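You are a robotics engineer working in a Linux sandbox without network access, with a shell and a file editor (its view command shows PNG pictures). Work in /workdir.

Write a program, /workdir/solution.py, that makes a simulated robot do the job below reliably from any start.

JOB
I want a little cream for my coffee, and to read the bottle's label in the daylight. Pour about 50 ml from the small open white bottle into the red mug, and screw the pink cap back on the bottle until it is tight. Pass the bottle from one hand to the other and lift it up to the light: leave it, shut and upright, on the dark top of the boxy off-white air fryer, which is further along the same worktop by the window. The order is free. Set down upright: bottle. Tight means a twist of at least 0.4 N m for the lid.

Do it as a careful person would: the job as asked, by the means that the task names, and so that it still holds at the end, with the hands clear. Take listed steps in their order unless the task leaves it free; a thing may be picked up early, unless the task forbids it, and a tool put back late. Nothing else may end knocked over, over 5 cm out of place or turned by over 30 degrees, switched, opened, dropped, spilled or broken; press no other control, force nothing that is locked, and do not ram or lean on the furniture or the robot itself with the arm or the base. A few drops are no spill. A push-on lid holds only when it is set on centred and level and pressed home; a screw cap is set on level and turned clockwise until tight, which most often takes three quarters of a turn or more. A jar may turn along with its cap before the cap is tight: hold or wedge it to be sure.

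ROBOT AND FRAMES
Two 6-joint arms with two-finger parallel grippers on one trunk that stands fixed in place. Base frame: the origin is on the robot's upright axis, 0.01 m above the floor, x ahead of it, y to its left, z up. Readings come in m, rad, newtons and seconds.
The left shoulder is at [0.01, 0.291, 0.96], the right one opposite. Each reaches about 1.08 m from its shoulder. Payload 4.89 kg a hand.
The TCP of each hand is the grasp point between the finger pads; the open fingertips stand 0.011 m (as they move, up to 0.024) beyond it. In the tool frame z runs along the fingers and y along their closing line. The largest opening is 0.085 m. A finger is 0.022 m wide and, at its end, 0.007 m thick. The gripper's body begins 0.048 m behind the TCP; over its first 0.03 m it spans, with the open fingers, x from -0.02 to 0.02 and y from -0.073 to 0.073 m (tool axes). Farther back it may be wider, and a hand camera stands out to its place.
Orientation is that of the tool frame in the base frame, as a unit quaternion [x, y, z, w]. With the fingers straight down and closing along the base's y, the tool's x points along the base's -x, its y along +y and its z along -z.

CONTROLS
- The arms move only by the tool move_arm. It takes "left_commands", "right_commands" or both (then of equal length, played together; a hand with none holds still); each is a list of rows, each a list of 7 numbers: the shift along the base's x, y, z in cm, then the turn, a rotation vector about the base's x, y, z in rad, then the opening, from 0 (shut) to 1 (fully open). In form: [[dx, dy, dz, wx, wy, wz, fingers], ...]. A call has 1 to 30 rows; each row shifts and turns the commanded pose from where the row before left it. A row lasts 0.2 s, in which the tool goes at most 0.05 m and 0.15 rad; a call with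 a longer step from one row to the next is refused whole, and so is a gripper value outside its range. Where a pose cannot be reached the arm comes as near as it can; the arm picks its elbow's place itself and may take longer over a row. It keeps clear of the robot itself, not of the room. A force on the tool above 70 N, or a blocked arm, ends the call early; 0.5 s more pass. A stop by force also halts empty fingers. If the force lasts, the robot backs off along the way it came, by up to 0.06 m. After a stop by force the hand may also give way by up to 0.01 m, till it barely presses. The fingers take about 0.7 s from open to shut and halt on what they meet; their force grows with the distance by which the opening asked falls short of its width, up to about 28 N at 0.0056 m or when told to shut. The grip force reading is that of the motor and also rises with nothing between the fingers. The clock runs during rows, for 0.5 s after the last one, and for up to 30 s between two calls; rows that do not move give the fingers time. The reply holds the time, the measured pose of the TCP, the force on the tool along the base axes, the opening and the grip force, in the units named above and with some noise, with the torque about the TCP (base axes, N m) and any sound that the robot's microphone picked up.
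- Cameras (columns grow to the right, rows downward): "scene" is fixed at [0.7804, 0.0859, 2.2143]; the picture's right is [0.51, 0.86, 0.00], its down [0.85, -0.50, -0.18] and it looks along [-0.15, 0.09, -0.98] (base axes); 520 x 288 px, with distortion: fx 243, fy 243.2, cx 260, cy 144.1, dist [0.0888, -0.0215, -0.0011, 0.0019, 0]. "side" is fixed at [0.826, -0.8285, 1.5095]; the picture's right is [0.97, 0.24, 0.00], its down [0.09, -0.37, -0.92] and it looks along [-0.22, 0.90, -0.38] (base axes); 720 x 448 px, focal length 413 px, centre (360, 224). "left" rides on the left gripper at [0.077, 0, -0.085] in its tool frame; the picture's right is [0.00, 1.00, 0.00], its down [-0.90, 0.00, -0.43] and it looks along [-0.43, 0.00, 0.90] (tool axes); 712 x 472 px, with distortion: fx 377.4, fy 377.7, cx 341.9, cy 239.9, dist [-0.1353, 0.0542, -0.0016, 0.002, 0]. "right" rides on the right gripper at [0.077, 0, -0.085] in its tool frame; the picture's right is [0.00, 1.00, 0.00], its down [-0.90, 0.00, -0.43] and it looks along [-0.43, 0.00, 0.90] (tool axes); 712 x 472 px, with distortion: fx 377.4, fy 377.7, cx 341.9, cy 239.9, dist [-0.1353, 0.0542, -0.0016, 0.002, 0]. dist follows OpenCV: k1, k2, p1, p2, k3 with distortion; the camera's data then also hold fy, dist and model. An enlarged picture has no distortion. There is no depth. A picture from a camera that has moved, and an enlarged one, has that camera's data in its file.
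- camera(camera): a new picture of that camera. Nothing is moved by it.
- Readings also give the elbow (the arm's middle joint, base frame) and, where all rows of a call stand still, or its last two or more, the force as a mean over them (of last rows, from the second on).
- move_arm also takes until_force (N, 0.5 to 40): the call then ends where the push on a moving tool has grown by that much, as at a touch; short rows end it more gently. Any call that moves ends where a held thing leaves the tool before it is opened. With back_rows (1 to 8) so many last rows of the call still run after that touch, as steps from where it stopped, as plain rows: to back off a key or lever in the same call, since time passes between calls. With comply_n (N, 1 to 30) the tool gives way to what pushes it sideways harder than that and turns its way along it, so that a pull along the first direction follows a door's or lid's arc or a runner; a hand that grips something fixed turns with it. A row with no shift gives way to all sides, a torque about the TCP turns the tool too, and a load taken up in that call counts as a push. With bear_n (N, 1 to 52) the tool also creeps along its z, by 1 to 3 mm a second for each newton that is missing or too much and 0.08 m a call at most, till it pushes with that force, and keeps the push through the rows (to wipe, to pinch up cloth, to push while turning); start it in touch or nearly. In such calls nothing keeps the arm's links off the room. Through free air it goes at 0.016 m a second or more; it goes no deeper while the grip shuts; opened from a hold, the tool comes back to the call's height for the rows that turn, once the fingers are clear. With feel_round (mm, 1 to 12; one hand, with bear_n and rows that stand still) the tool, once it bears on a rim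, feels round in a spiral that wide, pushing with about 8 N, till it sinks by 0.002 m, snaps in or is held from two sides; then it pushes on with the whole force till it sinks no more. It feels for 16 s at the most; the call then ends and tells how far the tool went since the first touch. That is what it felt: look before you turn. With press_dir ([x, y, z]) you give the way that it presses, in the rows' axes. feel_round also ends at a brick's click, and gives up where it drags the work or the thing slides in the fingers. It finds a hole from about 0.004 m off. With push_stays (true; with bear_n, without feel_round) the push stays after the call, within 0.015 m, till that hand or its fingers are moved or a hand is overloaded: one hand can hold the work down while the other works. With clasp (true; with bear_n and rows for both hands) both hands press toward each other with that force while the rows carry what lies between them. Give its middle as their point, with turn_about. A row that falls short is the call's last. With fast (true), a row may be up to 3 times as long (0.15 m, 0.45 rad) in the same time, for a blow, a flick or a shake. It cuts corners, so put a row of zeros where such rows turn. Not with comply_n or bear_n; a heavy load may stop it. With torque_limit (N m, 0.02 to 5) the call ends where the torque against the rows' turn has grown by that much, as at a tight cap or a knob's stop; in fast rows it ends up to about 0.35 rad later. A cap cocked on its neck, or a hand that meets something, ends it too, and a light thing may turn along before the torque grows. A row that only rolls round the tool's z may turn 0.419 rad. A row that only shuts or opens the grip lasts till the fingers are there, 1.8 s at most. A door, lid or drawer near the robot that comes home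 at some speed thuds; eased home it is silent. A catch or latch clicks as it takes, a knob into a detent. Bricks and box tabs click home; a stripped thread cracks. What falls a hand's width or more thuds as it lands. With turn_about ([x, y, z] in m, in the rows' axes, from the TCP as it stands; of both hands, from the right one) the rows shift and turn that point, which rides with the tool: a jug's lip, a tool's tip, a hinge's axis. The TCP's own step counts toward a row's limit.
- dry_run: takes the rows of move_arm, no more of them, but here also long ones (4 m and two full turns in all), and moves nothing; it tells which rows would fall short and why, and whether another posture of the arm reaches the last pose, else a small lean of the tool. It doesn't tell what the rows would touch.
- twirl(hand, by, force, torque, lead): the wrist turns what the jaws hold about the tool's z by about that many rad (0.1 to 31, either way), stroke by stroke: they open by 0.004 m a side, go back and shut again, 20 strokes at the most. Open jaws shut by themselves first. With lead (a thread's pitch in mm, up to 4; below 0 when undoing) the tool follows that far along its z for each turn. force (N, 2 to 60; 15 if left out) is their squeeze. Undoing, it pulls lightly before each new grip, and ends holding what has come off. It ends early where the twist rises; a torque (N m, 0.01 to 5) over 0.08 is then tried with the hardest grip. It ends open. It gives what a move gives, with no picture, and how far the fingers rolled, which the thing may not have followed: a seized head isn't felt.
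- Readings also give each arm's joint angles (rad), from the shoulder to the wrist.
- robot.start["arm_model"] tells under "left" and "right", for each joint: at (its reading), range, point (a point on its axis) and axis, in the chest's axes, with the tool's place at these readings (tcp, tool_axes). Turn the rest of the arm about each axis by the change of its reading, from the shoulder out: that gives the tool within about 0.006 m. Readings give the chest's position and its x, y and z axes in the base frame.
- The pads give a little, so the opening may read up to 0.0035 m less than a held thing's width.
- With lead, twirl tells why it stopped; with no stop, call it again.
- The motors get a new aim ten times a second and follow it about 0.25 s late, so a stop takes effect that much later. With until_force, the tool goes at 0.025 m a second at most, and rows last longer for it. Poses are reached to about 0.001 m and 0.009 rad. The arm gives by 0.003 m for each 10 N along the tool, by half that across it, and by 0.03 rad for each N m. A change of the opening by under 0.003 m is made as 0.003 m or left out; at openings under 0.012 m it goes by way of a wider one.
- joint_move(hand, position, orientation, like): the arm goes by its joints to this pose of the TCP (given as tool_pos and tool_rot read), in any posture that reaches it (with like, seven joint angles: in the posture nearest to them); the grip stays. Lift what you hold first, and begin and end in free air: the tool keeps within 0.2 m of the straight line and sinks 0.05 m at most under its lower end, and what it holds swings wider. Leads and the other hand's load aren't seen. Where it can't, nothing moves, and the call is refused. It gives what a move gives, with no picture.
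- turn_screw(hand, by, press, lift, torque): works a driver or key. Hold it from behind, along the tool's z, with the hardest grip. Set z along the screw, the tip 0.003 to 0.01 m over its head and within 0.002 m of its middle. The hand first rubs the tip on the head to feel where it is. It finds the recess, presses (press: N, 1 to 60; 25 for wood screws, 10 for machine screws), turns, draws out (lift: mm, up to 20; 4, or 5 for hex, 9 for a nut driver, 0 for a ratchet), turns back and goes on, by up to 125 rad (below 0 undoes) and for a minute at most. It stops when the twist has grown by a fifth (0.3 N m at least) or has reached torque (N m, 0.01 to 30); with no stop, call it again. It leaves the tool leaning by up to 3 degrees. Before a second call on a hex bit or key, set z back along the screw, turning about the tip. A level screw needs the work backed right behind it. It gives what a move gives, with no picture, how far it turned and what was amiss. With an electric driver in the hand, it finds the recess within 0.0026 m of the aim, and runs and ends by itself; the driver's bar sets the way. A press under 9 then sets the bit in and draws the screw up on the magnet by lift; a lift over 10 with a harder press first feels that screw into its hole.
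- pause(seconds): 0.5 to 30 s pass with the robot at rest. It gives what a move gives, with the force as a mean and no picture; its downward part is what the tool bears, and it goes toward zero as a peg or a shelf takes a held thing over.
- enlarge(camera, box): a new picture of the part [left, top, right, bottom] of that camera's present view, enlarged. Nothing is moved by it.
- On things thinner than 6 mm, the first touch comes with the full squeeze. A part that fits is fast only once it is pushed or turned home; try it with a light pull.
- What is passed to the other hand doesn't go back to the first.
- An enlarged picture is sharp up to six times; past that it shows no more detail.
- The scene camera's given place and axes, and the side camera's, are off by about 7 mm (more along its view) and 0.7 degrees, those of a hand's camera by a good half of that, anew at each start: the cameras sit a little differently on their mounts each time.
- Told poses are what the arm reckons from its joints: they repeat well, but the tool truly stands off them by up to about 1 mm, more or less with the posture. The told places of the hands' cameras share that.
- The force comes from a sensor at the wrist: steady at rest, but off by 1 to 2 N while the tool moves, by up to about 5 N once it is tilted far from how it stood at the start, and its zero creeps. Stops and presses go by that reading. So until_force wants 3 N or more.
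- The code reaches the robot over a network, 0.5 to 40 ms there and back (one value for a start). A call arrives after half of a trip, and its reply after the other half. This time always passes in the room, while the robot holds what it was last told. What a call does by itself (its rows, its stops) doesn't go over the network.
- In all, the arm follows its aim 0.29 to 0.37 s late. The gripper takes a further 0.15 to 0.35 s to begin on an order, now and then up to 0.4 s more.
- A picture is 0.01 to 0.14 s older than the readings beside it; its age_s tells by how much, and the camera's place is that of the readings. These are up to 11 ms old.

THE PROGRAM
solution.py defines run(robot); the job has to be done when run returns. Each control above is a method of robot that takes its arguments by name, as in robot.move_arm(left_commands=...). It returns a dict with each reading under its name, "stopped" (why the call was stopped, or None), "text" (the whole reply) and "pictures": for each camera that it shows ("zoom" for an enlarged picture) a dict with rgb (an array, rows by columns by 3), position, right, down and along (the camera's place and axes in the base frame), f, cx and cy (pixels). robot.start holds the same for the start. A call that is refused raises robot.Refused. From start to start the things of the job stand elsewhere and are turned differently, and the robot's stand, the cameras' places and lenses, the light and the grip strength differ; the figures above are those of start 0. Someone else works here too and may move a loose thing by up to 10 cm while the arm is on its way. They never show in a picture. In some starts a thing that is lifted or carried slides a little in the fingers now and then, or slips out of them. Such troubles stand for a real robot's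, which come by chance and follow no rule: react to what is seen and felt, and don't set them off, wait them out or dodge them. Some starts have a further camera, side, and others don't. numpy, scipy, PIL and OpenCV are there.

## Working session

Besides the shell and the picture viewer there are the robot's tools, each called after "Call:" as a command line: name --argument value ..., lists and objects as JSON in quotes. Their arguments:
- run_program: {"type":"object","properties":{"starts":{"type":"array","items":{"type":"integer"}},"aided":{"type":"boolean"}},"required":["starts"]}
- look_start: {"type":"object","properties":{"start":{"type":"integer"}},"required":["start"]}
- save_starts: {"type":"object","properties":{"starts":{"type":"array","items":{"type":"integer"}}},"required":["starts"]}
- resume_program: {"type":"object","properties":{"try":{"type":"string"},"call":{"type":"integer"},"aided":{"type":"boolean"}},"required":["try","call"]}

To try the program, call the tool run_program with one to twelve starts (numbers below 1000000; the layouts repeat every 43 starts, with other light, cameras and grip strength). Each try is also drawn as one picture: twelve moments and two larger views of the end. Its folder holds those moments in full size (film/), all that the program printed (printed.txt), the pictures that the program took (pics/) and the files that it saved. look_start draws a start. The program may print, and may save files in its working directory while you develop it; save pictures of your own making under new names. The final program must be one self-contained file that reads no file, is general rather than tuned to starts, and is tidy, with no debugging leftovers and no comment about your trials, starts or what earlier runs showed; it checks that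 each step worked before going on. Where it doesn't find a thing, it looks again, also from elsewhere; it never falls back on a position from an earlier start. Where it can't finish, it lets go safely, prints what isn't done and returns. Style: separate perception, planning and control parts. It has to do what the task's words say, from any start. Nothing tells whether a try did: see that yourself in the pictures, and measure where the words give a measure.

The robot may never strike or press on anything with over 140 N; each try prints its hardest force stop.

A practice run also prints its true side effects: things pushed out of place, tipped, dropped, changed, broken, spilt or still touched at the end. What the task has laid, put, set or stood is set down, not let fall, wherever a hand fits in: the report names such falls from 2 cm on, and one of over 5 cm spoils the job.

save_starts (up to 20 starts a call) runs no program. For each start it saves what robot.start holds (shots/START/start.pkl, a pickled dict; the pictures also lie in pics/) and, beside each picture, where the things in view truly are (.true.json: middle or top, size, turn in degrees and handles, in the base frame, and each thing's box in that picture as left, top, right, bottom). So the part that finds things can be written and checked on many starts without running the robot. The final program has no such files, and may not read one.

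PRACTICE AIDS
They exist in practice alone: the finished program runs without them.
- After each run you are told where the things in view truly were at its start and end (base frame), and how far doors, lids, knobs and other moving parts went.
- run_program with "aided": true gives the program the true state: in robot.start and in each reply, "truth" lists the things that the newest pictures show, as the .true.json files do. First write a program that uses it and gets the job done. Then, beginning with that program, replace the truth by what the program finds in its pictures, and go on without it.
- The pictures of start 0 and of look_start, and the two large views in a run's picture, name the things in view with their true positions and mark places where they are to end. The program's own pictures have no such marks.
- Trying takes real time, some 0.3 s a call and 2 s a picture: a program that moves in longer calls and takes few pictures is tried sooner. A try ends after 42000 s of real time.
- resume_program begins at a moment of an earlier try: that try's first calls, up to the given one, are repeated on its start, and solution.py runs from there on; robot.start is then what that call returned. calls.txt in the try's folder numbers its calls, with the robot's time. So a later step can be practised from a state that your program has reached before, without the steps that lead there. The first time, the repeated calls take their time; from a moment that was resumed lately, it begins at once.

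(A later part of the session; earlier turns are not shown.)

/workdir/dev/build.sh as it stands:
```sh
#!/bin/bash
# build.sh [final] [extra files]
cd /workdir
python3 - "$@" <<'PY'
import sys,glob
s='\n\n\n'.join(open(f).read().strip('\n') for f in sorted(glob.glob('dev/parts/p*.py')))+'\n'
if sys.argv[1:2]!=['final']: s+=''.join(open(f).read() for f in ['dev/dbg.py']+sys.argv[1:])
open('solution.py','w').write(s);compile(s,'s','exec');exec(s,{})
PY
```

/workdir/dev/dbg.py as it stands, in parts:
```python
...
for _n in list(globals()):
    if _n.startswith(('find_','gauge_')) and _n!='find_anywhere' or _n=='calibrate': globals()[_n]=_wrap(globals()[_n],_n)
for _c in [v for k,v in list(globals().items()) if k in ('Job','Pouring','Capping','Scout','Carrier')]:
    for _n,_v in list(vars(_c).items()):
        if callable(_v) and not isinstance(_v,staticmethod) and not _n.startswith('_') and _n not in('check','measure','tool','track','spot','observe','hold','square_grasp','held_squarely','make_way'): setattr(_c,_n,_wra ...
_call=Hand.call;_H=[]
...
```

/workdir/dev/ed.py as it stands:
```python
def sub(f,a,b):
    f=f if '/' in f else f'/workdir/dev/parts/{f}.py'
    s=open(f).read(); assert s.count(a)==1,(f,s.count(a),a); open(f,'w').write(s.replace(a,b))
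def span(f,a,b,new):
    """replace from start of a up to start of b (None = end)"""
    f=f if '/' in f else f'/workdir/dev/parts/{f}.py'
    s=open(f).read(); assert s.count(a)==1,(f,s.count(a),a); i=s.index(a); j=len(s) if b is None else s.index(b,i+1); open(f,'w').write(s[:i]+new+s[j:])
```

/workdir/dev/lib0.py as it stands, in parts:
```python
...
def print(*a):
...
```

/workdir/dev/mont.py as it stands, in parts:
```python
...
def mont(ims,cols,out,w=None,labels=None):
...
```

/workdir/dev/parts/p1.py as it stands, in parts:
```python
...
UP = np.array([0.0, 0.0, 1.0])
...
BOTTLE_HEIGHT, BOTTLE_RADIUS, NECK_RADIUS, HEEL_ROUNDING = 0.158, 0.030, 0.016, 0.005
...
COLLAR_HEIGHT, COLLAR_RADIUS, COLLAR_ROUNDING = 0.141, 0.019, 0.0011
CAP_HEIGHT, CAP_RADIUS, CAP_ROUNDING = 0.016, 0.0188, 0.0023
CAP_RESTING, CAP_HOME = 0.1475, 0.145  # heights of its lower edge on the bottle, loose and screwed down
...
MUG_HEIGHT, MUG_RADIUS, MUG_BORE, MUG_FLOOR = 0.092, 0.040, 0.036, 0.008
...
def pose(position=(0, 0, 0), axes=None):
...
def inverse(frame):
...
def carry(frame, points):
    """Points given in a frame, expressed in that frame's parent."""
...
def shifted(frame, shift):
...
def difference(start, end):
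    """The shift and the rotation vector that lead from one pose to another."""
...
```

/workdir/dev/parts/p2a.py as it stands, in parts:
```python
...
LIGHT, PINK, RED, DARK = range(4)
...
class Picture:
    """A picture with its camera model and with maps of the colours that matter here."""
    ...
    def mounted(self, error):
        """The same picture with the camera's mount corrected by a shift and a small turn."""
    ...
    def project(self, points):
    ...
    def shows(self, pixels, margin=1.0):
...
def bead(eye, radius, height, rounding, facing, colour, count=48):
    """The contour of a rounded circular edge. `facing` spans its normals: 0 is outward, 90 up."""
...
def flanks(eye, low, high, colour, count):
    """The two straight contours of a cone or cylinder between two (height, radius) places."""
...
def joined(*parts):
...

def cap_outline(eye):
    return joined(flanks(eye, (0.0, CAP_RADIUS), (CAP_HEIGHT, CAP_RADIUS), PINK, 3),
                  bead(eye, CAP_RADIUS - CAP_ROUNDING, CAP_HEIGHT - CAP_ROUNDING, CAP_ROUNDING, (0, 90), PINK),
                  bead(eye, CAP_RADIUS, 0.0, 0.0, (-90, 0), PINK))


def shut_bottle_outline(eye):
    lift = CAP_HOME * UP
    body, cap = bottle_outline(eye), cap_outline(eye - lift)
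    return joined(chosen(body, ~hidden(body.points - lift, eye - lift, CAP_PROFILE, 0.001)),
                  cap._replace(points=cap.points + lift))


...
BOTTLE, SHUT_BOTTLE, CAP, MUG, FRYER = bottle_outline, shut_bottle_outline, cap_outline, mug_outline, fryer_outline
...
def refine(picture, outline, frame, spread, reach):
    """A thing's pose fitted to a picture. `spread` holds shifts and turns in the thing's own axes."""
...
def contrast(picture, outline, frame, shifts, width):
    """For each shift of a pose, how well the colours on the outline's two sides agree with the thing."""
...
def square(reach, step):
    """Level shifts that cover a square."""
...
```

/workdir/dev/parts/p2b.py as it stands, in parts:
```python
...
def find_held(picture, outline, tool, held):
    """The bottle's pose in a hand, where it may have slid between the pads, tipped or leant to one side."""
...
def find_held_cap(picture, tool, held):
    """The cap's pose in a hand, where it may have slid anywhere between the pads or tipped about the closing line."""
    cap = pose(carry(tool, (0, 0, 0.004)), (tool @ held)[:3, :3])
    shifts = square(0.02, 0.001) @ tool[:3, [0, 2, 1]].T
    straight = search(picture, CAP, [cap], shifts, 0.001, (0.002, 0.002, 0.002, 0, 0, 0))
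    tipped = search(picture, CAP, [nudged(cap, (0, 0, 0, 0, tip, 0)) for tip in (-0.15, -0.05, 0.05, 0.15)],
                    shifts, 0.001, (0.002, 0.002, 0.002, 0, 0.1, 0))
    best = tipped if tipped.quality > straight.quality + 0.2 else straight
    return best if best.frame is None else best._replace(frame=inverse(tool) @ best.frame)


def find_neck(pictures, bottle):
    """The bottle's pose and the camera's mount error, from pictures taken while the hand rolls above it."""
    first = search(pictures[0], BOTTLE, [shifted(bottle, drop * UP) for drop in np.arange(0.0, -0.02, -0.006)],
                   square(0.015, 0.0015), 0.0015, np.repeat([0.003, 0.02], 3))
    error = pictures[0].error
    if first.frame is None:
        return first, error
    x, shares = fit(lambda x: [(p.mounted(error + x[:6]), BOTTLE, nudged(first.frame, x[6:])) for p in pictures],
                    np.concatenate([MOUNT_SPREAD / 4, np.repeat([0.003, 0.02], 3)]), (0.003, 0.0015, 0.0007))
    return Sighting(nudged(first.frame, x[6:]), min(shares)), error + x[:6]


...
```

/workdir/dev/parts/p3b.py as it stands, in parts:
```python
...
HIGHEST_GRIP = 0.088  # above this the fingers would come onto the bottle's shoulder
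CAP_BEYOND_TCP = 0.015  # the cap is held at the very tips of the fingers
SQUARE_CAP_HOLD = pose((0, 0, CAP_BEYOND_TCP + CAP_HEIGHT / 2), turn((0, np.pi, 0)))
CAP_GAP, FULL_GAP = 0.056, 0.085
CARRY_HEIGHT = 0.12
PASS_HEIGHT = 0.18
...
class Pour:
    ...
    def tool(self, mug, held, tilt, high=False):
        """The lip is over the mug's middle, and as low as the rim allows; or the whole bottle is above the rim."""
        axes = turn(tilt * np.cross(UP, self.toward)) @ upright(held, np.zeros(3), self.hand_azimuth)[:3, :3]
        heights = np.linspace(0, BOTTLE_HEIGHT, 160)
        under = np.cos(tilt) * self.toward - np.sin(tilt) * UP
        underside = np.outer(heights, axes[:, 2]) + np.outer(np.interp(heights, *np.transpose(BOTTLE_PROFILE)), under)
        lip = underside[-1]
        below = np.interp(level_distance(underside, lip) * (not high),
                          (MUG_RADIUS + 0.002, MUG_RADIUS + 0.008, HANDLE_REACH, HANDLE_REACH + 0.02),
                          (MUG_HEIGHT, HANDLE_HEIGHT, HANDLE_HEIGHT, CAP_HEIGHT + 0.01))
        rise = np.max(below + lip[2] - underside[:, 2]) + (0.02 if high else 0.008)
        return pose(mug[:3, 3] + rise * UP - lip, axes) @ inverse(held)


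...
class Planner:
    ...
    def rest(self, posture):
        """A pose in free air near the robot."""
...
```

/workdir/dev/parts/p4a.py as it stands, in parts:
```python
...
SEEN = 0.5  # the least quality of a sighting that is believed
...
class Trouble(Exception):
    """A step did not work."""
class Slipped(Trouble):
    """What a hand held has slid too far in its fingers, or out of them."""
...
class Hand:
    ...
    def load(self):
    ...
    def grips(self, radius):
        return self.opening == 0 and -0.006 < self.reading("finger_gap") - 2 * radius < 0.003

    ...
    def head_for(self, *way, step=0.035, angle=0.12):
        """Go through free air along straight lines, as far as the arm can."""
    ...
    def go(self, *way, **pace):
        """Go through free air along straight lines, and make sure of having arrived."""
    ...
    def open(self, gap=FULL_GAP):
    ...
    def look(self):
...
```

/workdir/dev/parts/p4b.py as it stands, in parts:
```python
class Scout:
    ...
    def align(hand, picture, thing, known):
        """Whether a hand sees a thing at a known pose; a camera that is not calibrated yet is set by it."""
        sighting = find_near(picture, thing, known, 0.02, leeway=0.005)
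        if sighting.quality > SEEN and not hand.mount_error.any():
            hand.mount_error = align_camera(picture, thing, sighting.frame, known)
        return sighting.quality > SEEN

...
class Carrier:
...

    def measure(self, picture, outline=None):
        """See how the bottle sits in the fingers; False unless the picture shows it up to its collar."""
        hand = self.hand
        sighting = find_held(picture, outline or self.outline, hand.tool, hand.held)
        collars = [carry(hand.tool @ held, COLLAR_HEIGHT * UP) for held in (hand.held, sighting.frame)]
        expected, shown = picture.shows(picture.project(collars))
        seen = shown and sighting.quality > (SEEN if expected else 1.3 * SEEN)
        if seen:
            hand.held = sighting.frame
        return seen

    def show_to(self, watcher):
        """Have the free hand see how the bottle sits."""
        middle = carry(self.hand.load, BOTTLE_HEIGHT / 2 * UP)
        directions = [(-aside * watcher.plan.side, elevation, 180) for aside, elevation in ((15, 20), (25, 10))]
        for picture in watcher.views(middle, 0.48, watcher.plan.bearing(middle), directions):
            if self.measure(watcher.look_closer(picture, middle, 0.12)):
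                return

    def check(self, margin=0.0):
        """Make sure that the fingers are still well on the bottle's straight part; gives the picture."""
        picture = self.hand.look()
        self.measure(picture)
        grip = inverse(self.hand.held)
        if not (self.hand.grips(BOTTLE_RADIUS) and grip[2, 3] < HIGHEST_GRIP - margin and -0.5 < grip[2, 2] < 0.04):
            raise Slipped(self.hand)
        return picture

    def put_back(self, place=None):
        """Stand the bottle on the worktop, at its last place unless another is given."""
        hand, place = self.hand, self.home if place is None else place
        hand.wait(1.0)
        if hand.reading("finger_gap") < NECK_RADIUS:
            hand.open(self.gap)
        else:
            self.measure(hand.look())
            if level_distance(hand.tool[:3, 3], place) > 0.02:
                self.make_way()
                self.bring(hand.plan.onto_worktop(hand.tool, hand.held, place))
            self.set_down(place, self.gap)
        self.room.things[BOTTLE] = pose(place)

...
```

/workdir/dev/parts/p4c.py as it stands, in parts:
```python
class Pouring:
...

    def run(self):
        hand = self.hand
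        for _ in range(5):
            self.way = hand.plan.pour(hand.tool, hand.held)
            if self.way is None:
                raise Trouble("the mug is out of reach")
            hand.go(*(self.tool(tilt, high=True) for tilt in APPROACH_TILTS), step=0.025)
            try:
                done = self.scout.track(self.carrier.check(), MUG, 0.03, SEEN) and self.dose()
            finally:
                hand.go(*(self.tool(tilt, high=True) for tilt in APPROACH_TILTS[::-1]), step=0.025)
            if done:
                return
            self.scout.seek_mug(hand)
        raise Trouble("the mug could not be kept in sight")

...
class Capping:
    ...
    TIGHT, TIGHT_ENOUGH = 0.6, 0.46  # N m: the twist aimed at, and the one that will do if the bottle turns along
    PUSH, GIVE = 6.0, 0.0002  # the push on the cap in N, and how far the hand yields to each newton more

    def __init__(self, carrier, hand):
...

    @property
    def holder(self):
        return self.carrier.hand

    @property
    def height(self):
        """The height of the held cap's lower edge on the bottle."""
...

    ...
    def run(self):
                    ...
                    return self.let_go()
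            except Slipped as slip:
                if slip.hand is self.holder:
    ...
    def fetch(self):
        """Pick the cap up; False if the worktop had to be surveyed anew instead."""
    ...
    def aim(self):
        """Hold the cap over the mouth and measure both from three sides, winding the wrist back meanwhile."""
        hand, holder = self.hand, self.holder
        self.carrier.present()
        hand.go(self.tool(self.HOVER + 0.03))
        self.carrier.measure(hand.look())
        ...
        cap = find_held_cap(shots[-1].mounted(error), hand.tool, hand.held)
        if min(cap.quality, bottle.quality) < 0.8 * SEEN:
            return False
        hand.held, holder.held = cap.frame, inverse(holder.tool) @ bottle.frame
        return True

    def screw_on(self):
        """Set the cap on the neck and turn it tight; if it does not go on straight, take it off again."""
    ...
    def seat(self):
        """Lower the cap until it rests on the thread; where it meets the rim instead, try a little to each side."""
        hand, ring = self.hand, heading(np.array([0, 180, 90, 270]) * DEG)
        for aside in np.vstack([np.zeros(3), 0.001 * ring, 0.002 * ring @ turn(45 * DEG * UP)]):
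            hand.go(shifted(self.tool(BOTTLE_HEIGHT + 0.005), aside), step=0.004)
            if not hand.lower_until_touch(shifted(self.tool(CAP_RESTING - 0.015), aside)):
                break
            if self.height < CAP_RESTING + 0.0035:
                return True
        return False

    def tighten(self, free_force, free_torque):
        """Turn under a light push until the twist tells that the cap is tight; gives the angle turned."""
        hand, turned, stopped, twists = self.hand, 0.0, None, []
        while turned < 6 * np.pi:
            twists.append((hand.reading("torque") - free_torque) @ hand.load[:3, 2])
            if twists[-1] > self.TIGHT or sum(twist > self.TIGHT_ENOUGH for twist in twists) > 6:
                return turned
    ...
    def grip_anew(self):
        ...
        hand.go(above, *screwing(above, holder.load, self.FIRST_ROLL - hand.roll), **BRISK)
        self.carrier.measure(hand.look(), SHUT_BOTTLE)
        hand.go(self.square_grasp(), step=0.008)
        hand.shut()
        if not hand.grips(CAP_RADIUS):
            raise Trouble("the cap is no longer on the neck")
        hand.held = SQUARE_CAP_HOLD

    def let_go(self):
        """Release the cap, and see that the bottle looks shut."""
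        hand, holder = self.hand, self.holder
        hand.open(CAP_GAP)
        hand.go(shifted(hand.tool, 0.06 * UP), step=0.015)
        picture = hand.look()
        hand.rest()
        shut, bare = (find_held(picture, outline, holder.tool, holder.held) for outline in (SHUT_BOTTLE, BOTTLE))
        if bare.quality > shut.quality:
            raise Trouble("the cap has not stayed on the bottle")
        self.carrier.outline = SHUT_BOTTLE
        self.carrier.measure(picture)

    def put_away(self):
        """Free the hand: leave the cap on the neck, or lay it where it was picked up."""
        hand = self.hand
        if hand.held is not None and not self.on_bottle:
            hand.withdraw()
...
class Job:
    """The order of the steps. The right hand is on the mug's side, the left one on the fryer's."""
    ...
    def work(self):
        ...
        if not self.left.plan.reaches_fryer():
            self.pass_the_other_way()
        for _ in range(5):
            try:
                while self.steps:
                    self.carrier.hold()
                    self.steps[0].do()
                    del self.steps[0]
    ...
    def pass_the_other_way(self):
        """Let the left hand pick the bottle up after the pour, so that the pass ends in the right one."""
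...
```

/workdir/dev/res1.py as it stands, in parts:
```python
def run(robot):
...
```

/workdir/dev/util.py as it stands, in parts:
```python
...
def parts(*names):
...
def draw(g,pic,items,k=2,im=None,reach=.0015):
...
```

```bash
cd /workdir/dev; python3 - <<'E'
from ed import *
sub('p2b','(0, 0, 0.004)), (tool @ held)','(0, 0, 0.012)), (tool @ held)')
sub('p2b','square(0.02, 0.001) @ tool[:3, [0, 2, 1]].T','square(0.026, 0.001) * (0.7, 1, 0) @ tool[:3, [0, 2, 1]].T')
sub('p3b','CARRY_HEIGHT = 0.12','CARRY_HEIGHT = 0.14  # the bottle clears the mug by so much that it may slide down in the fingers')
sub('p3b','(0.02 if high else 0.008)','((CARRY_HEIGHT - MUG_HEIGHT) * np.cos(tilt) if high else 0.008)')
sub('p3b','''        rise = np.max(below + lip[2] - underside[:, 2]) + ((CARRY_HEIGHT - MUG_HEIGHT) * np.cos(tilt) if high else 0.008)''','''        clear = (CARRY_HEIGHT - MUG_HEIGHT) * np.cos(tilt) if high else 0.008
        rise = np.max(below + lip[2] - underside[:, 2]) + clear''')
sub('p4a','-0.006 < self.reading','-0.0045 < self.reading')
span('p4b','    def measure(self','    def show_to','''    def measure(self, picture, outline=None):
        """See how the bottle sits in the fingers; False unless the picture shows it up to its collar."""
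        hand = self.hand
        frame, quality = find_held(picture, outline or self.outline, hand.tool, hand.held)
        seen = self.in_view(picture, frame) and quality > (1.0 if self.in_view(picture, hand.held) else 1.3) * SEEN
        if seen:
            hand.held = frame
        return seen

    def in_view(self, picture, held):
        return picture.shows(picture.project(carry(self.hand.tool @ held, COLLAR_HEIGHT * UP)))

''')
span('p4b','        picture = self.hand.look()\n        self.measure(picture)\n        grip','    def put_back','''        hand = self.hand
        picture = hand.look()
        missed = not self.measure(picture) and hand.calibrated and self.in_view(picture, hand.held)
        grip = inverse(hand.held)
        well_held = hand.grips(BOTTLE_RADIUS) and grip[2, 3] < HIGHEST_GRIP - margin and -0.5 < grip[2, 2] < 0.04
        if missed or not well_held:
            raise Slipped(hand)
        return picture

''')
sub('p4b','not hand.mount_error.any()','not hand.calibrated')
sub('p4a','''    @property
    def parked''','''    @property
    def calibrated(self):
        return self.mount_error.any()

    @property
    def parked''')
sub('p4c','min(cap.quality, bottle.quality) < 0.8 * SEEN','cap.quality < 1.2 * SEEN or bottle.quality < SEEN')
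sub('p4c','''            if self.height < CAP_RESTING + 0.0035:
                return True
        return False
''','''            if self.height < CAP_RESTING + 0.0035:
                return self.stayed_put()
        return False

    def stayed_put(self):
        """Whether the cap is still seen where it was in the fingers, so that it went down as far as they did."""
        hand = self.hand
        frame, quality = find_held_cap(hand.look(), hand.tool, hand.held)
        return quality > 0.8 * SEEN and np.linalg.norm(difference(frame, hand.held)[0]) < 0.004
''')
sub('p4c','''        self.carrier.measure(hand.look(), SHUT_BOTTLE)
        hand.go(self.square''','''        self.see_shut(hand.look())
        hand.go(self.square''')
sub('p4c','raise Trouble("the cap is no longer on the neck")','raise Trouble("the fingers missed the cap")')
span('p4c','    def let_go(self)','    def put_away','''    def let_go(self):
        hand = self.hand
        hand.open(CAP_GAP)
        hand.go(shifted(hand.tool, 0.06 * UP), step=0.015)
        self.see_shut(hand.look())
        self.carrier.outline = SHUT_BOTTLE
        hand.rest()

    def see_shut(self, picture):
        """Make sure that a picture shows the cap on the bottle, and measure the bottle in it."""
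        holder = self.holder
        shut, bare = (find_held(picture, outline, holder.tool, holder.held) for outline in (SHUT_BOTTLE, BOTTLE))
        if bare.quality > shut.quality + 0.1:
            raise Trouble("the cap has not stayed on the bottle")
        self.carrier.measure(picture, SHUT_BOTTLE)

''')
E
cd ..; sed -i "s/'held_squarely','make_way'/'held_squarely','make_way','in_view','next_step'/" dev/dbg.py
cat > dev/mkres.py <<'E'
# mkres.py PKL first_step -> dev/res.py : continue the job from a recorded belief
import sys,pickle,numpy as np
d=pickle.load(open(sys.argv[1],'rb'));L=lambda v:None if v is None else np.asarray(v).tolist()
open('dev/res.py','w').write(f'''
def _work(self):
    A=lambda v:None if v is None else np.array(v)
    room=self.scout.room;R={ {k:L(v) for k,v in d['room'].items()} }
    room.height=R.pop('height');room.fryer=A(R.pop('fryer'));room.things={{globals()[k+'_outline']:A(v) for k,v in R.items()}}
    self.right.mount_error=A({L(d['error'])})
    for h in self.right,self.left:
        h.held=A({ {k:L(v) for k,v in d['helds'].items()} }[h.side]);h.opening=float(h.held is None)
    if self.left.held is not None: self.carrier.hand,self.carrier.free=self.left,self.right
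    {sys.argv[3] if len(sys.argv)>3 else 'pass'}
    del self.steps[:{sys.argv[2]}]
    self.carry_out()
Job.work=_work
''')
E
cd dev; python3 - <<'E'
from ed import *
sub('p4c','''            self.pass_the_other_way()
        for _ in range(5):''','''            self.pass_the_other_way()
        self.carry_out()

    def carry_out(self):
        """Do the steps in turn; a bottle that slips is set down and gripped afresh."""
        for _ in range(5):''')
E
cd ..; python3 dev/mkres.py runs/021_start504/x139_rightZ.pkl 2; dev/build.sh dev/res.py
```

```text
(no output)
```

Call:
resume_program --try "021_start504" --call 139 --aided true

```text
start 504: the program crashed; ended at 402 s after 141 calls; force stops 0; side effects: cream bottle is still touched; cream bottle/cap is still touched; picture: runs/023_start504/film.png
truly, at the start (base frame, m): cream bottle middle [0.9, -0.041, 0.969], turned 71.0 degrees; red mug middle [0.927, -0.203, 0.936], turned 169.0 degrees; air fryer middle [0.891, 0.366, 1.04], turned -88.0 degrees
truly, at the end (base frame, m): cream bottle middle [0.5, 0.24, 1.148], turned 150.0 degrees; red mug middle [0.927, -0.203, 0.936], turned 169.0 degrees; air fryer middle [0.891, 0.366, 1.04], turned -88.0 degrees; lid middle [0.401, -0.301, 1.279], turned -24.0 degrees; air fryer timer dial middle [0.746, 0.301, 1.126], turned to 0.0 degrees (shut 0.0, open 270.0); air fryer temperature dial middle [0.741, 0.417, 1.126], turned to 0.0 degrees (shut 0.0, open 270.0); air fryer basket middle [0.804, 0.362, 0.977], slid to 0.0 (shut 0.0, open 0.195); sugar bowl middle [0.748, 0.079, 0.915], turned 2.0 degrees; sugar spoon middle [0.842, 0.094, 0.894], turned 2.0 degrees
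truly, parts that move: air fryer timer dial turns from 0 (shut) to 270 (open) degrees: 0 at the start, 0 to 0 on the way, 0 at the end; air fryer temperature dial turns from 0 (shut) to 270 (open) degrees: 0 at the start, 0 to 0 on the way, 0 at the end; can crusher ram slides from 0 (shut) to 100 (open) mm: 0 at the start, 0 to 0 on the way, 0 at the end; air fryer basket slides from 0 (shut) to 195 (open) mm: 0 at the start, 0 to 0 on the way, 0 at the end; can crusher lever turns from 0 (shut) to 125 (open) degrees: 0 at the start, 0 to 0 on the way, 0 at the end; food box cupboard right door turns from 0 (shut) to 95 (open) degrees: 0 at the start, 0 to 0 on the way, 0 at the end
Stopped because the right hand did not reach a pose. Not done: screwing the cap on, standing the bottle on the air fryer.
Traceback (most recent call last):
  File "solution.py", line 1751, in run
    job.work()
    ~~~~~~~~^^
  File "solution.py", line 1827, in _work
    self.carry_out()
    ~~~~~~~~~~~~~~^^
  File "solution.py", line 1774, in w
    try: r=fn(*a,**k)
           ~~^^^^^^^^
  File "solution.py", line 1716, in carry_out
    self.steps[0].do()
    ~~~~~~~~~~~~~~~~^^
  File "solution.py", line 1774, in w
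    try: r=fn(*a,**k)
           ~~^^^^^^^^
  File "solution.py", line 1528, in run
    if (self.hand.held is not None or self.fetch()) and self.aim() and self.screw_on():
                                                                       ~~~~~~~~~~~~~^^
  File "solution.py", line 1774, in w
    try: r=fn(*a,**k)
           ~~^^^^^^^^
  File "solution.py", line 1597, in screw_on
    hand.go(self.tool(BOTTLE_HEIGHT + 0.008), step=0.008)
    ~~~~~~~^^^^^^^^^^^^^^^^^^^^^^^^^^^^^^^^^^^^^^^^^^^^^^
  File "solution.py", line 1037, in go
    raise Trouble(f"the {self.side} hand did not reach a pose")
<run_path>.Trouble: the right hand did not reach a pose

During handling of the above exception, another exception occurred:

Traceback (most recent call last):
  File "solution.py", line 1755, in run
    job.let_go_safely()
    ~~~~~~~~~~~~~~~~~^^
  File "solution.py", line 1774, in w
    try: r=fn(*a,**k)
           ~~^^^^^^^^
  File "solution.py", line 1733, in let_go_safely
    attempt(self.capping.put_away)
    ~~~~~~~^^^^^^^^^^^^^^^^^^^^^^^
  File "solution.py", line 1743, in attempt
    action()
    ~~~~~~^^
  File "solution.py", line 1774, in w
    try: r=fn(*a,**k)
           ~~^^^^^^^^
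  File "solution.py", line 1683, in put_away
    hand.go(*hand.plan.over(self.grasp), shifted(self.grasp, 0.015 * UP))
             ~~~~~~~~~~~~~~^^^^^^^^^^^^
  File "solution.py", line 901, in over
    return [shifted(tool, 0.13 * UP - 0.08 * heading(self.bearing(tool[:3, 3]))), shifted(tool, 0.05 * UP)]
                                                                  ~~~~^^^^^^^
TypeError: 'NoneType' object is not subscriptable
```

```bash
cd /workdir; grep -v "red mug\|>> present\|touch" runs/023_start504/log.txt | cut -c1-165 | head -58; echo ...; grep "find_held_cap\|seat\|stayed\|TEXT\|!!" runs/023_start504/log.txt | cut -c1-150 | head -30
```

```text
[0|0.0] >> carry_out
[0|0.0] >> run
[0|0.0] >> aim
[3|194.9]    T cream bottle [0.581, 0.0, 1.149] 2
[3|194.9]    T lid [0.579, 0.001, 1.316] 1
[3|194.9] find_held bottle -> q=0.91 [-39.6, 0.5, 12.5] z[0.965, -0.004, -0.262]
[6|196.9]    T cream bottle [0.581, -0.001, 1.148] 0
[6|196.9]    T lid [0.581, -0.001, 1.284] 1
[10|200.8]    T lid [0.582, -0.002, 1.288] 1
[12|203.9]    T lid [0.58, -0.003, 1.288] 0
[12|203.9] find_neck -> (q=0.79 [580.4, -0.9, 1068.0] z[0.003, -0.003, 1.0], [-0.0026, -0.0009, 0.0064, -0.0033, -0.0098, 0.0018])
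[12|203.9] find_held_cap -> q=0.94 [0.2, -0.2, 0.0] z[0.004, 0.001, -1.0]
[12|203.9] aim -> True
[12|203.9] >> screw_on
[13|206.0] >> seat
[15|209.1]    F right move_arm [581.0, -1.4, 1225.1] R [-0.1, -0.1, 0.3] 0.0 0.0364 L [0.3, 0.1, 2.8] -0.06 0.0592 roll 0.54
[16|211.1]    F right move_arm [580.9, -1.4, 1222.5] R [-0.2, 0.2, 0.3] 0.01 0.0364 L [0.4, 0.1, 2.5] -0.07 0.0592 roll 0.54
[17|212.7]    F right move_arm [581.0, -1.5, 1221.4] R [0.5, -0.1, -0.5] 0.03 0.0364 L [0.0, 0.3, 3.2] -0.04 0.0592 roll 0.54
[19|216.1]    F right move_arm [582.8, -0.9, 1222.0] R [0.6, -0.3, 0.4] 0.01 0.0364 L [-0.3, 0.0, 1.7] 0.04 0.0592 roll 0.54
[20|217.7]    F right move_arm [582.5, -1.3, 1220.6] R [0.2, -0.6, 0.9] 0.0 0.0364 L [-1.2, 0.6, 2.6] 0.07 0.0592 roll 0.54
[22|221.4]    F right move_arm [580.4, -1.4, 1218.0] R [0.0, 0.6, 0.5] 0.0 0.0364 L [-0.1, 0.7, 1.7] -0.03 0.0592 roll 0.54
[23|222.9]    F right move_arm [580.8, -1.5, 1216.4] R [0.1, 0.4, 0.2] 0.0 0.0364 L [0.4, -0.2, 1.8] -0.08 0.0592 roll 0.54
[25|226.3]    F right move_arm [581.0, -0.8, 1216.9] R [0.5, -0.9, 0.1] 0.02 0.0364 L [0.2, 0.8, 2.8] -0.06 0.0592 roll 0.54
[26|227.9]    F right move_arm [581.4, -0.5, 1214.8] R [0.0, -0.2, 0.4] 0.02 0.0364 L [0.0, 0.4, 2.7] -0.01 0.0592 roll 0.54
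[28|231.6]    F right move_arm [581.6, -0.7, 1213.8] R [0.1, 0.0, 0.1] 0.01 0.0364 L [0.5, -0.2, 1.7] -0.07 0.0592 roll 0.54
[29|233.2]    F right move_arm [581.6, -0.7, 1212.3] R [0.0, -0.1, -0.2] 0.01 0.0364 L [0.1, -0.4, 1.7] 0.0 0.0592 roll 0.54
[31|236.6]    F right move_arm [583.6, -2.2, 1212.4] R [0.2, -0.2, 0.6] 0.01 0.0364 L [-0.3, -0.3, 2.4] 0.04 0.0592 roll 0.54
[32|238.3]    F right move_arm [583.4, -2.5, 1211.3] R [0.3, 0.6, 0.4] -0.02 0.0364 L [0.2, 0.0, 2.3] -0.08 0.0592 roll 0.54
[34|242.0]    F right move_arm [581.1, -1.2, 1208.7] R [0.0, -0.3, 0.5] 0.01 0.0364 L [0.8, 0.6, 2.3] -0.11 0.0592 roll 0.54
[35|243.5]    F right move_arm [580.4, -0.8, 1207.5] R [0.5, -0.3, 0.8] 0.0 0.0364 L [-0.1, 0.3, 3.0] -0.01 0.0592 roll 0.54
[37|246.6]    F right move_arm [583.6, 1.2, 1209.2] R [0.9, 0.1, 0.2] 0.01 0.0364 L [-0.2, 0.7, 3.1] 0.01 0.0592 roll 0.54
[38|248.5]    F right move_arm [583.9, 1.0, 1207.0] R [0.5, -0.2, -0.1] -0.02 0.0364 L [0.1, 0.3, 3.2] -0.03 0.0592 roll 0.54
[40|252.1]    F right move_arm [580.5, 0.1, 1205.2] R [0.2, 0.6, 0.6] 0.0 0.0364 L [0.1, -0.8, 2.3] 0.01 0.0592 roll 0.55
[41|253.9]    F right move_arm [580.7, 0.3, 1202.9] R [-0.1, 0.9, 0.6] 0.01 0.0364 L [0.6, -1.1, 2.7] -0.06 0.0592 roll 0.55
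[41|253.9] seat -> False
[42|255.9] screw_on -> False
[42|255.9] >> aim
[45|257.9]    T cream bottle [0.58, 0.001, 1.149] 0
[45|257.9]    T lid [0.58, 0.0, 1.295] 1
[45|257.9] find_held bottle -> q=0.73 [-40.8, 0.4, 14.0] z[0.964, -0.006, -0.267]
[48|260.1]    T lid [0.582, 0.0, 1.266] 0
[52|264.1]    T lid [0.58, 0.001, 1.266] 0
[54|267.2]    T cream bottle [0.58, 0.0, 1.149] 0
[54|267.2]    T lid [0.579, -0.001, 1.266] 0
[54|267.2] find_neck -> (q=0.83 [580.0, 0.5, 1069.9] z[-0.001, -0.004, 1.0], [-0.0027, -0.0009, 0.0065, -0.0038, -0.01, 0.0018])
[54|267.2] find_held_cap -> q=0.91 [0.2, -0.0, -0.3] z[0.004, 0.001, -1.0]
[54|267.2] aim -> True
[54|267.2] >> screw_on
[55|268.7] >> seat
[57|272.1]    F right move_arm [579.7, -0.2, 1225.3] R [0.0, 0.9, 0.5] 0.0 0.0364 L [0.0, -0.5, 1.4] 0.0 0.0592 roll -2.6
[58|273.8]    F right move_arm [579.9, -0.4, 1223.8] R [-0.4, 0.0, 0.5] 0.02 0.0364 L [-0.3, -0.2, 1.8] 0.05 0.0592 roll -2.6
[60|277.4]    F right move_arm [581.1, -0.7, 1222.9] R [0.1, 0.1, 0.2] 0.01 0.0364 L [-0.1, -0.3, 2.1] 0.02 0.0592 roll -2.6
[61|279.0]    F right move_arm [581.1, -0.8, 1221.4] R [0.1, 0.5, 0.5] 0.01 0.0364 L [-0.1, 0.3, 2.4] -0.07 0.0592 roll -2.6
[63|282.6]    F right move_arm [578.5, -1.2, 1221.3] R [0.1, 0.6, 0.5] 0.01 0.0364 L [-0.2, 0.0, 2.3] 0.0 0.0592 roll -2.6
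[64|284.3]    F right move_arm [578.8, -1.1, 1219.9] R [-0.3, 0.5, 0.6] -0.01 0.0364 L [-0.3, 0.2, 2.3] 0.0 0.0592 roll -2.6
[66|287.6]    F right move_arm [580.1, -0.2, 1219.2] R [0.0, -0.2, 0.0] -0.01 0.0364 L [0.0, 0.6, 2.1] -0.02 0.0592 roll -2.6
[67|289.1]    F right move_arm [579.8, 0.0, 1217.9] R [0.3, 0.0, 0.9] 0.0 0.0364 L [0.3, -0.2, 2.8] -0.03 0.0592 roll -2.6
[69|292.8]    F right move_arm [580.6, -0.7, 1215.5] R [0.4, 0.0, 0.2] 0.02 0.0364 L [0.7, -0.4, 2.8] -0.09 0.0592 roll -2.6
...
[12|203.9] find_held_cap -> q=0.94 [0.2, -0.2, 0.0] z[0.004, 0.001, -1.0]
[13|206.0] >> seat
[41|253.9] seat -> False
[54|267.2] find_held_cap -> q=0.91 [0.2, -0.0, -0.3] z[0.004, 0.001, -1.0]
[55|268.7] >> seat
[82|314.9] seat -> False
[95|327.7] find_held_cap -> q=0.98 [-0.2, 0.1, -0.5] z[0.004, 0.001, -1.0]
[96|329.1] >> seat
[124|376.3] seat -> False
[137|389.6] find_held_cap -> q=0.97 [0.2, -0.0, -15.1] z[0.004, 0.001, -1.0]
[138|391.5] !! screw_on the right hand did not reach a pose
[138|391.5] !! run the right hand did not reach a pose
[138|391.5] !! carry_out the right hand did not reach a pose
```

```bash
cd /workdir/dev; python3 - <<'E'
from ed import *
span('p4c','''    def run(self):
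        for _ in range(8):''','            except Slipped as slip','''    def run(self):
        """After an attempt that fails, the cap is laid down and gripped afresh."""
        for _ in range(8):
            try:
                if self.hand.held is not None or self.fetch():
                    if self.aim() and self.screw_on():
                        return self.let_go()
                    self.put_away()
''')
sub('p4c','''        """Hold the cap over the mouth and measure both from three sides, winding the wrist back meanwhile."""''','''        """Hold the cap over the mouth and measure both from three sides, winding the wrist back meanwhile.

        False if they are not made out, or if the cap has slid too deep between the fingers.
        """''')
sub('p4c','''inverse(holder.tool) @ bottle.frame
        return True''','''inverse(holder.tool) @ bottle.frame
        return hand.held[2, 3] > DEEPEST_CAP''')
sub('p3b','SQUARE_CAP_HOLD =','''DEEPEST_CAP = 0.007  # with its edge less far beyond the TCP, the fingertips would meet the bottle's shoulder
SQUARE_CAP_HOLD =''')
E
cd ..; python3 - <<'E'
import pickle,subprocess
t=pickle.load(open('runs/021_start504/x123_right.pkl','rb'))['tool'].tolist()
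subprocess.run(['python3','dev/mkres.py','runs/021_start504/x139_rightZ.pkl','2',f'self.capping.grasp=A({t})'])
E
dev/build.sh dev/res.py
```

```text
(no output)
```

Call:
resume_program --try "021_start504" --call 139 --aided true

```text
start 504: the program crashed; ended at 600 s after 218 calls; force stops 0; side effects: cream bottle is still touched; picture: runs/024_start504/film.png
truly, at the start (base frame, m): cream bottle middle [0.9, -0.041, 0.969], turned 71.0 degrees; red mug middle [0.927, -0.203, 0.936], turned 169.0 degrees; air fryer middle [0.891, 0.366, 1.04], turned -88.0 degrees
truly, at the end (base frame, m): cream bottle middle [0.5, 0.241, 1.148], turned 147.0 degrees; red mug middle [0.927, -0.203, 0.936], turned 169.0 degrees; air fryer middle [0.891, 0.366, 1.04], turned -88.0 degrees; air fryer timer dial middle [0.746, 0.301, 1.126], turned to 0.0 degrees (shut 0.0, open 270.0); air fryer temperature dial middle [0.741, 0.417, 1.126], turned to 0.0 degrees (shut 0.0, open 270.0); air fryer basket middle [0.804, 0.362, 0.977], slid to 0.0 (shut 0.0, open 0.195); sugar bowl middle [0.748, 0.079, 0.915], turned 2.0 degrees; sugar spoon middle [0.842, 0.094, 0.894], turned 2.0 degrees
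truly, parts that move: air fryer timer dial turns from 0 (shut) to 270 (open) degrees: 0 at the start, 0 to 0 on the way, 0 at the end; air fryer basket slides from 0 (shut) to 195 (open) mm: 0 at the start, 0 to 0 on the way, 0 at the end; air fryer temperature dial turns from 0 (shut) to 270 (open) degrees: 0 at the start, 0 to 0 on the way, 0 at the end; can crusher ram slides from 0 (shut) to 100 (open) mm: 0 at the start, 0 to 0 on the way, 0 at the end; food box cupboard right door turns from 0 (shut) to 95 (open) degrees: 0 at the start, 0 to 0 on the way, 0 at the end; can crusher lever turns from 0 (shut) to 125 (open) degrees: 0 at the start, 0 to 0 on the way, 0 at the end
Stopped because the cap did not go onto the bottle. Not done: screwing the cap on, standing the bottle on the air fryer.
Traceback (most recent call last):
  File "solution.py", line 1758, in run
    job.work()
    ~~~~~~~~^^
  File "solution.py", line 1834, in _work
    self.carry_out()
    ~~~~~~~~~~~~~~^^
  File "solution.py", line 1781, in w
    try: r=fn(*a,**k)
           ~~^^^^^^^^
  File "solution.py", line 1723, in carry_out
    self.steps[0].do()
    ~~~~~~~~~~~~~~~~^^
  File "solution.py", line 1781, in w
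    try: r=fn(*a,**k)
           ~~^^^^^^^^
  File "solution.py", line 1539, in run
    raise Trouble("the cap did not go onto the bottle")
<run_path>.Trouble: the cap did not go onto the bottle

During handling of the above exception, another exception occurred:

Traceback (most recent call last):
  File "solution.py", line 1762, in run
    job.let_go_safely()
    ~~~~~~~~~~~~~~~~~^^
  File "solution.py", line 1781, in w
    try: r=fn(*a,**k)
           ~~^^^^^^^^
  File "solution.py", line 1744, in let_go_safely
    attempt(set_down)
    ~~~~~~~^^^^^^^^^^
  File "solution.py", line 1750, in attempt
    action()
    ~~~~~~^^
  File "solution.py", line 1781, in w
    try: r=fn(*a,**k)
           ~~^^^^^^^^
  File "solution.py", line 1332, in put_back
    if level_distance(hand.tool[:3, 3], place) > 0.02:
       ~~~~~~~~~~~~~~^^^^^^^^^^^^^^^^^^^^^^^^^
  File "solution.py", line 642, in level_distance
    return np.linalg.norm((points - place)[..., :2], axis=-1)
                           ~~~~~~~^~~~~~~
TypeError: unsupported operand type(s) for -: 'float' and 'NoneType'
```

```bash
cd /workdir; grep "find_held_cap\|seat\|stayed\|TEXT\|!!\|T lid\|>> put_away\|>> fetch" runs/024_start504/log.txt | cut -c1-120 | head -64
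```

```text
[3|194.0]    T lid [0.58, 0.0, 1.315] 0
[6|196.7]    T lid [0.583, -0.001, 1.285] 0
[10|200.7]    T lid [0.582, -0.003, 1.284] 1
[12|203.8]    T lid [0.58, -0.001, 1.29] 0
[12|203.8] find_held_cap -> q=0.94 [0.0, -0.2, -1.0] z[0.004, 0.001, -1.0]
[12|203.8] >> put_away
[13|205.4] TEXT right hand out of reach, approached as far as the arm can: row 3 (row 3: joint 3 at its end (1 is at the
[20|226.9] >> fetch
[24|231.8]    T lid [0.793, -0.06, 0.898] 0
[33|245.8] >> fetch
[48|278.1]    T lid [0.579, 0.002, 1.297] 0
[51|280.2]    T lid [0.581, 0.0, 1.266] 0
[53|281.1]    T lid [0.581, 0.001, 1.266] 0
[55|284.2]    T lid [0.582, 0.0, 1.267] 0
[57|287.3]    T lid [0.581, 0.001, 1.266] 0
[57|287.3] find_held_cap -> q=0.78 [0.4, -0.2, 23.4] z[0.002, 0.0, -1.0]
[58|288.8] >> seat
[61|295.6] >> stayed_put
[62|295.6]    T lid [0.58, 0.001, 1.223] 1
[62|295.6] find_held_cap -> q=0.43 [8.6, -0.8, 15.7] z[0.002, 0.0, -1.0]
[62|295.6] stayed_put -> False
[62|295.6] seat -> False
[63|297.9] >> put_away
[64|299.2] TEXT right hand out of reach, approached as far as the arm can: row 3 (row 3: joint 3 at its end (1 is at the
[71|323.1] >> fetch
[75|327.9]    T lid [0.801, -0.058, 0.898] 0
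[84|342.1] >> fetch
[99|374.5]    T lid [0.578, 0.0, 1.297] 1
[102|376.4]    T lid [0.579, 0.001, 1.266] 0
[106|380.4]    T lid [0.58, -0.001, 1.266] 0
[108|383.5]    T lid [0.582, -0.001, 1.266] 0
[108|383.5] find_held_cap -> q=0.81 [0.1, -0.1, 22.5] z[0.003, 0.005, -1.0]
[109|385.0] >> seat
[112|391.8] >> stayed_put
[113|391.8]    T lid [0.58, 0.001, 1.222] 2
[113|391.8] find_held_cap -> q=0.59 [7.2, -1.1, 15.8] z[0.003, 0.005, -1.0]
[113|391.8] stayed_put -> False
[113|391.8] seat -> False
[114|394.2] >> put_away
[115|395.6] TEXT right hand out of reach, approached as far as the arm can: row 4 (row 4: joint 3 at its end (1 is at th
[123|422.0] >> fetch
[127|427.7]    T lid [0.817, -0.053, 0.898] 0
[136|441.7] >> fetch
[151|474.0]    T lid [0.579, 0.002, 1.295] 0
[154|476.2]    T lid [0.58, 0.0, 1.266] 0
[158|480.2]    T lid [0.58, 0.001, 1.271] 0
[160|483.2]    T lid [0.579, 0.001, 1.271] 0
[160|483.2] find_held_cap -> q=0.78 [0.4, -0.3, 17.1] z[0.002, -0.001, -1.0]
[161|484.9] >> seat
[164|491.5] >> stayed_put
[165|491.5]    T lid [0.579, 0.001, 1.223] 1
[165|491.5] find_held_cap -> q=0.57 [8.0, -0.8, 9.9] z[0.002, -0.001, -1.0]
[165|491.5] stayed_put -> False
[165|491.5] seat -> False
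[166|493.9] >> put_away
[167|495.3] TEXT right hand out of reach, approached as far as the arm can: row 4 (row 4: joint 3 at its end (1 is at th
[175|520.7] >> fetch
[179|525.6]    T lid [0.82, -0.052, 0.898] 0
[190|549.3]    T lid [0.58, 0.001, 1.295] 0
[193|551.2]    T lid [0.58, -0.001, 1.265] 1
[197|555.2]    T lid [0.58, 0.0, 1.265] 0
[199|558.3]    T lid [0.581, -0.001, 1.265] 0
[199|558.3] find_held_cap -> q=0.76 [1.5, -0.2, 24.4] z[0.001, 0.004, -1.0]
[200|559.8] >> seat
```

```bash
cd /workdir; cat > /tmp/e.py <<'E'
import sys;sys.path.insert(0,'dev')
from util import *
g=parts('p1','p2a','p2b');globals().update(g)
ims=[]
for n in 62,113,165:
    d=load(f'runs/024_start504/x{n:03d}_right.png');p=Picture(d['cam']).mounted(d['error']);s=find_held_cap(p,d['tool'],d['held'])
    r=refine(p,CAP,d['tool']@d['held'],(.001,.001,.001,0,0,0),.002);print(s.quality,r.quality,(inverse(d['tool'])@r.frame)[:3,3],d['held'][:3,3])
    ims+=[draw(g,p,[(CAP,d['tool']@f)],3)[650:1400,680:1380] for f in(s.frame,d['held'])]
mont(ims[:4],4,'/tmp/u.png',350)
E
python3 /tmp/e.py
```

```text
0.42592592592592593 0.5740740740740741 [ 0.00035566 -0.00139655  0.02345505] [ 0.00043647 -0.00022371  0.02337532]
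0.5925925925925926 0.5555555555555556 [-0.00041961 -0.00121477  0.0225844 ] [ 0.00014627 -0.0001461   0.02252292]
0.5740740740740741 0.6296296296296297 [-0.00023008 -0.0014515   0.01699076] [ 0.00044226 -0.00027593  0.01714775]
```

View /tmp/u.png

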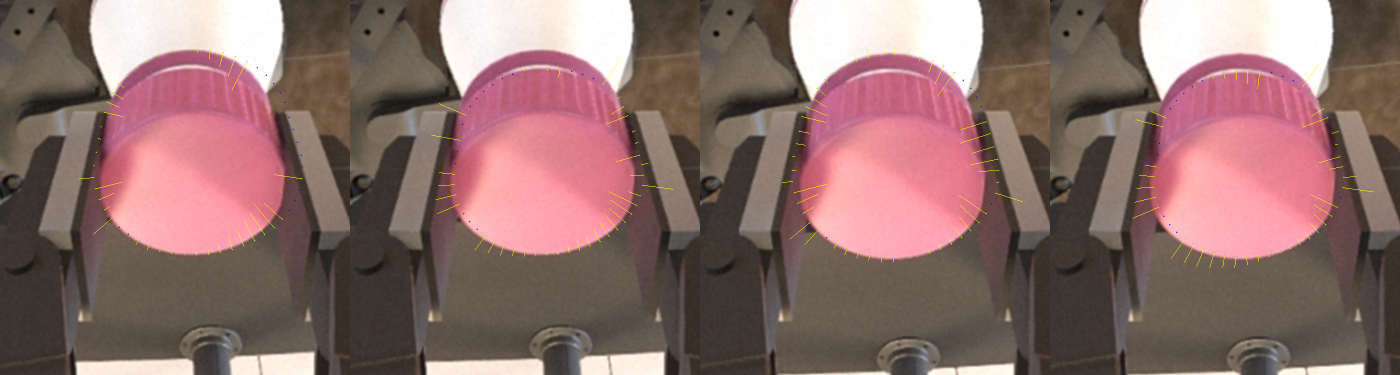

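```bash
cd /workdir/dev; python3 - <<'E'
from ed import *
sub('p2b','def find_neck(','''def cap_rise(picture, cap):
    """How far up its own axis a picture shows the cap from where it is thought to be."""
    rises = np.arange(-0.01, 0.025, 0.0005)
    return rises[contrast(picture, CAP, cap, np.outer(rises, cap[:3, 2]), 0.001).argmax()]


def find_neck(''')
span('p4c','                return self.stayed_put()','    def tighten','''                return self.height + cap_rise(hand.look(), hand.load) < BOTTLE_HEIGHT - 0.005
        return False

''')
sub('p4c','''try a little to each side."""''','''try a little to each side.

        A last look makes sure that the cap went down with the fingers and was not pushed up between them.
        """''')
sub('p4c','hand.go(self.tool(self.HOVER + 0.03))','hand.head_for(self.tool(self.HOVER + 0.03))')
sub('/workdir/dev/dbg.py',"('find_','gauge_')","('find_','gauge_','cap_rise')")
E
cd ..; cat > /tmp/e.py <<'E'
import sys;sys.path.insert(0,'dev')
from util import *
g=parts('p1','p2a','p2b');globals().update(g)
for n in 62,113,165,204:
    d=load(f'runs/024_start504/x{n:03d}_right.png');p=Picture(d['cam']).mounted(d['error'])
    print([round(1e3*cap_rise(p,d['tool']@d['held']@pose(-k*UP)),1) for k in(0,.003,.006,.01,.015)])
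E
python3 /tmp/e.py; grep " F " runs/024_start504/log.txt | awk -F'[[|]' '($2>=92 && $2<=94)||($2>=118 && $2<=122)' | cut -c1-120;  grep "find_near cap\|confirm" runs/024_start504/log.txt | cut -c1-100 | head -20
```

```text
[np.float64(-8.0), np.float64(-5.0), np.float64(-2.0), np.float64(2.0), np.float64(7.0)]
[np.float64(-7.0), np.float64(-4.0), np.float64(-1.0), np.float64(3.0), np.float64(8.0)]
[np.float64(-6.0), np.float64(-3.5), np.float64(-0.5), np.float64(3.5), np.float64(8.5)]
[np.float64(-7.5), np.float64(-4.5), np.float64(-1.5), np.float64(2.0), np.float64(7.0)]
[93|361.1]    F right move_arm [801.4, -59.6, 912.0] R [-0.1, 0.4, 0.7] -0.01 0.0367 L [1.2, 0.7, 2.2] -0.14 0.0592 roll
[119|413.0]    F right move_arm [802.0, -59.9, 912.4] R [0.2, 0.7, 1.4] 0.0 0.0364 L [0.2, 0.4, 2.9] -0.07 0.0588 roll -
[120|414.3]    F right move_arm [801.8, -59.7, 912.4] R [-0.1, 1.2, 1.2] -0.01 0.0364 L [0.2, 0.1, 2.8] -0.03 0.0588 rol
[121|415.9]    F right move_arm [801.7, -59.8, 912.3] R [1.0, 0.0, 0.3] 0.0 0.0564 L [0.3, 0.3, 2.7] -0.06 0.0588 roll -
[23|231.8] >> confirm
[24|231.8] find_near cap -> q=1.00 [792.4, -59.6, 889.8] z[0.0, 0.0, 1.0]
[24|231.8] confirm cap -> False
[36|254.9] >> confirm
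[37|254.9] find_near cap -> q=1.00 [792.2, -59.2, 891.0] z[0.0, 0.0, 1.0]
[37|254.9] confirm cap -> True
[39|260.4] find_near cap -> q=1.00 [793.0, -60.5, 889.8] z[0.0, 0.0, 1.0]
[41|263.1] find_near cap -> q=0.98 [792.9, -60.8, 889.6] z[0.0, 0.0, 1.0]
[74|327.9] >> confirm
[75|327.9] find_near cap -> q=1.00 [800.8, -58.5, 889.5] z[0.0, 0.0, 1.0]
[75|327.9] confirm cap -> False
[87|351.0] >> confirm
[88|351.0] find_near cap -> q=1.00 [801.0, -58.1, 891.0] z[0.0, 0.0, 1.0]
[88|351.0] confirm cap -> True
[90|356.5] find_near cap -> q=1.00 [801.6, -59.3, 889.8] z[0.0, 0.0, 1.0]
[92|359.4] find_near cap -> q=1.00 [801.6, -59.4, 889.6] z[0.0, 0.0, 1.0]
[126|427.7] >> confirm
[127|427.7] find_near cap -> q=1.00 [817.0, -53.5, 889.1] z[0.0, 0.0, 1.0]
[127|427.7] confirm cap -> False
[139|450.7] >> confirm
```

```bash
cd /workdir/dev; python3 - <<'E'
from ed import *
span('p2a','def cap_outline(eye):','def shut_bottle','''def cap_top_outline(eye):
    return bead(eye, CAP_RADIUS - CAP_ROUNDING, CAP_HEIGHT - CAP_ROUNDING, CAP_ROUNDING, (0, 90), PINK)


def cap_outline(eye):
    return joined(flanks(eye, (0.0, CAP_RADIUS), (CAP_HEIGHT, CAP_RADIUS), PINK, 3), cap_top_outline(eye),
                  bead(eye, CAP_RADIUS, 0.0, 0.0, (-90, 0), PINK))


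''')
span('p2b','def cap_rise','def find_neck','''def cap_rise(picture, cap):
    """How far above its supposed pose a picture shows the cap. Only its top counts, as the collar is pink too."""
    rises = np.arange(-0.01, 0.025, 0.0005)
    return rises[contrast(picture, cap_top_outline, cap, np.outer(rises, cap[:3, 2]), 0.001).argmax()]


''')
E
cd ..; python3 /tmp/e.py | sed 's/np.float64//g'; python3 - <<'E'
import pickle,subprocess
t=pickle.load(open('runs/021_start504/x123_right.pkl','rb'))['tool'].tolist()
subprocess.run(['python3','dev/mkres.py','runs/021_start504/x139_rightZ.pkl','2',f'self.capping.grasp=A({t});self.carrier.home=A([.9,-.041,.89])'])
E
dev/build.sh dev/res.py
```

```text
[(-0.5), (2.5), (5.5), (9.5), (14.5)]
[(0.0), (3.0), (6.0), (10.0), (15.0)]
[(0.5), (3.5), (6.5), (10.5), (15.0)]
[(0.0), (3.0), (6.0), (10.0), (15.0)]
```

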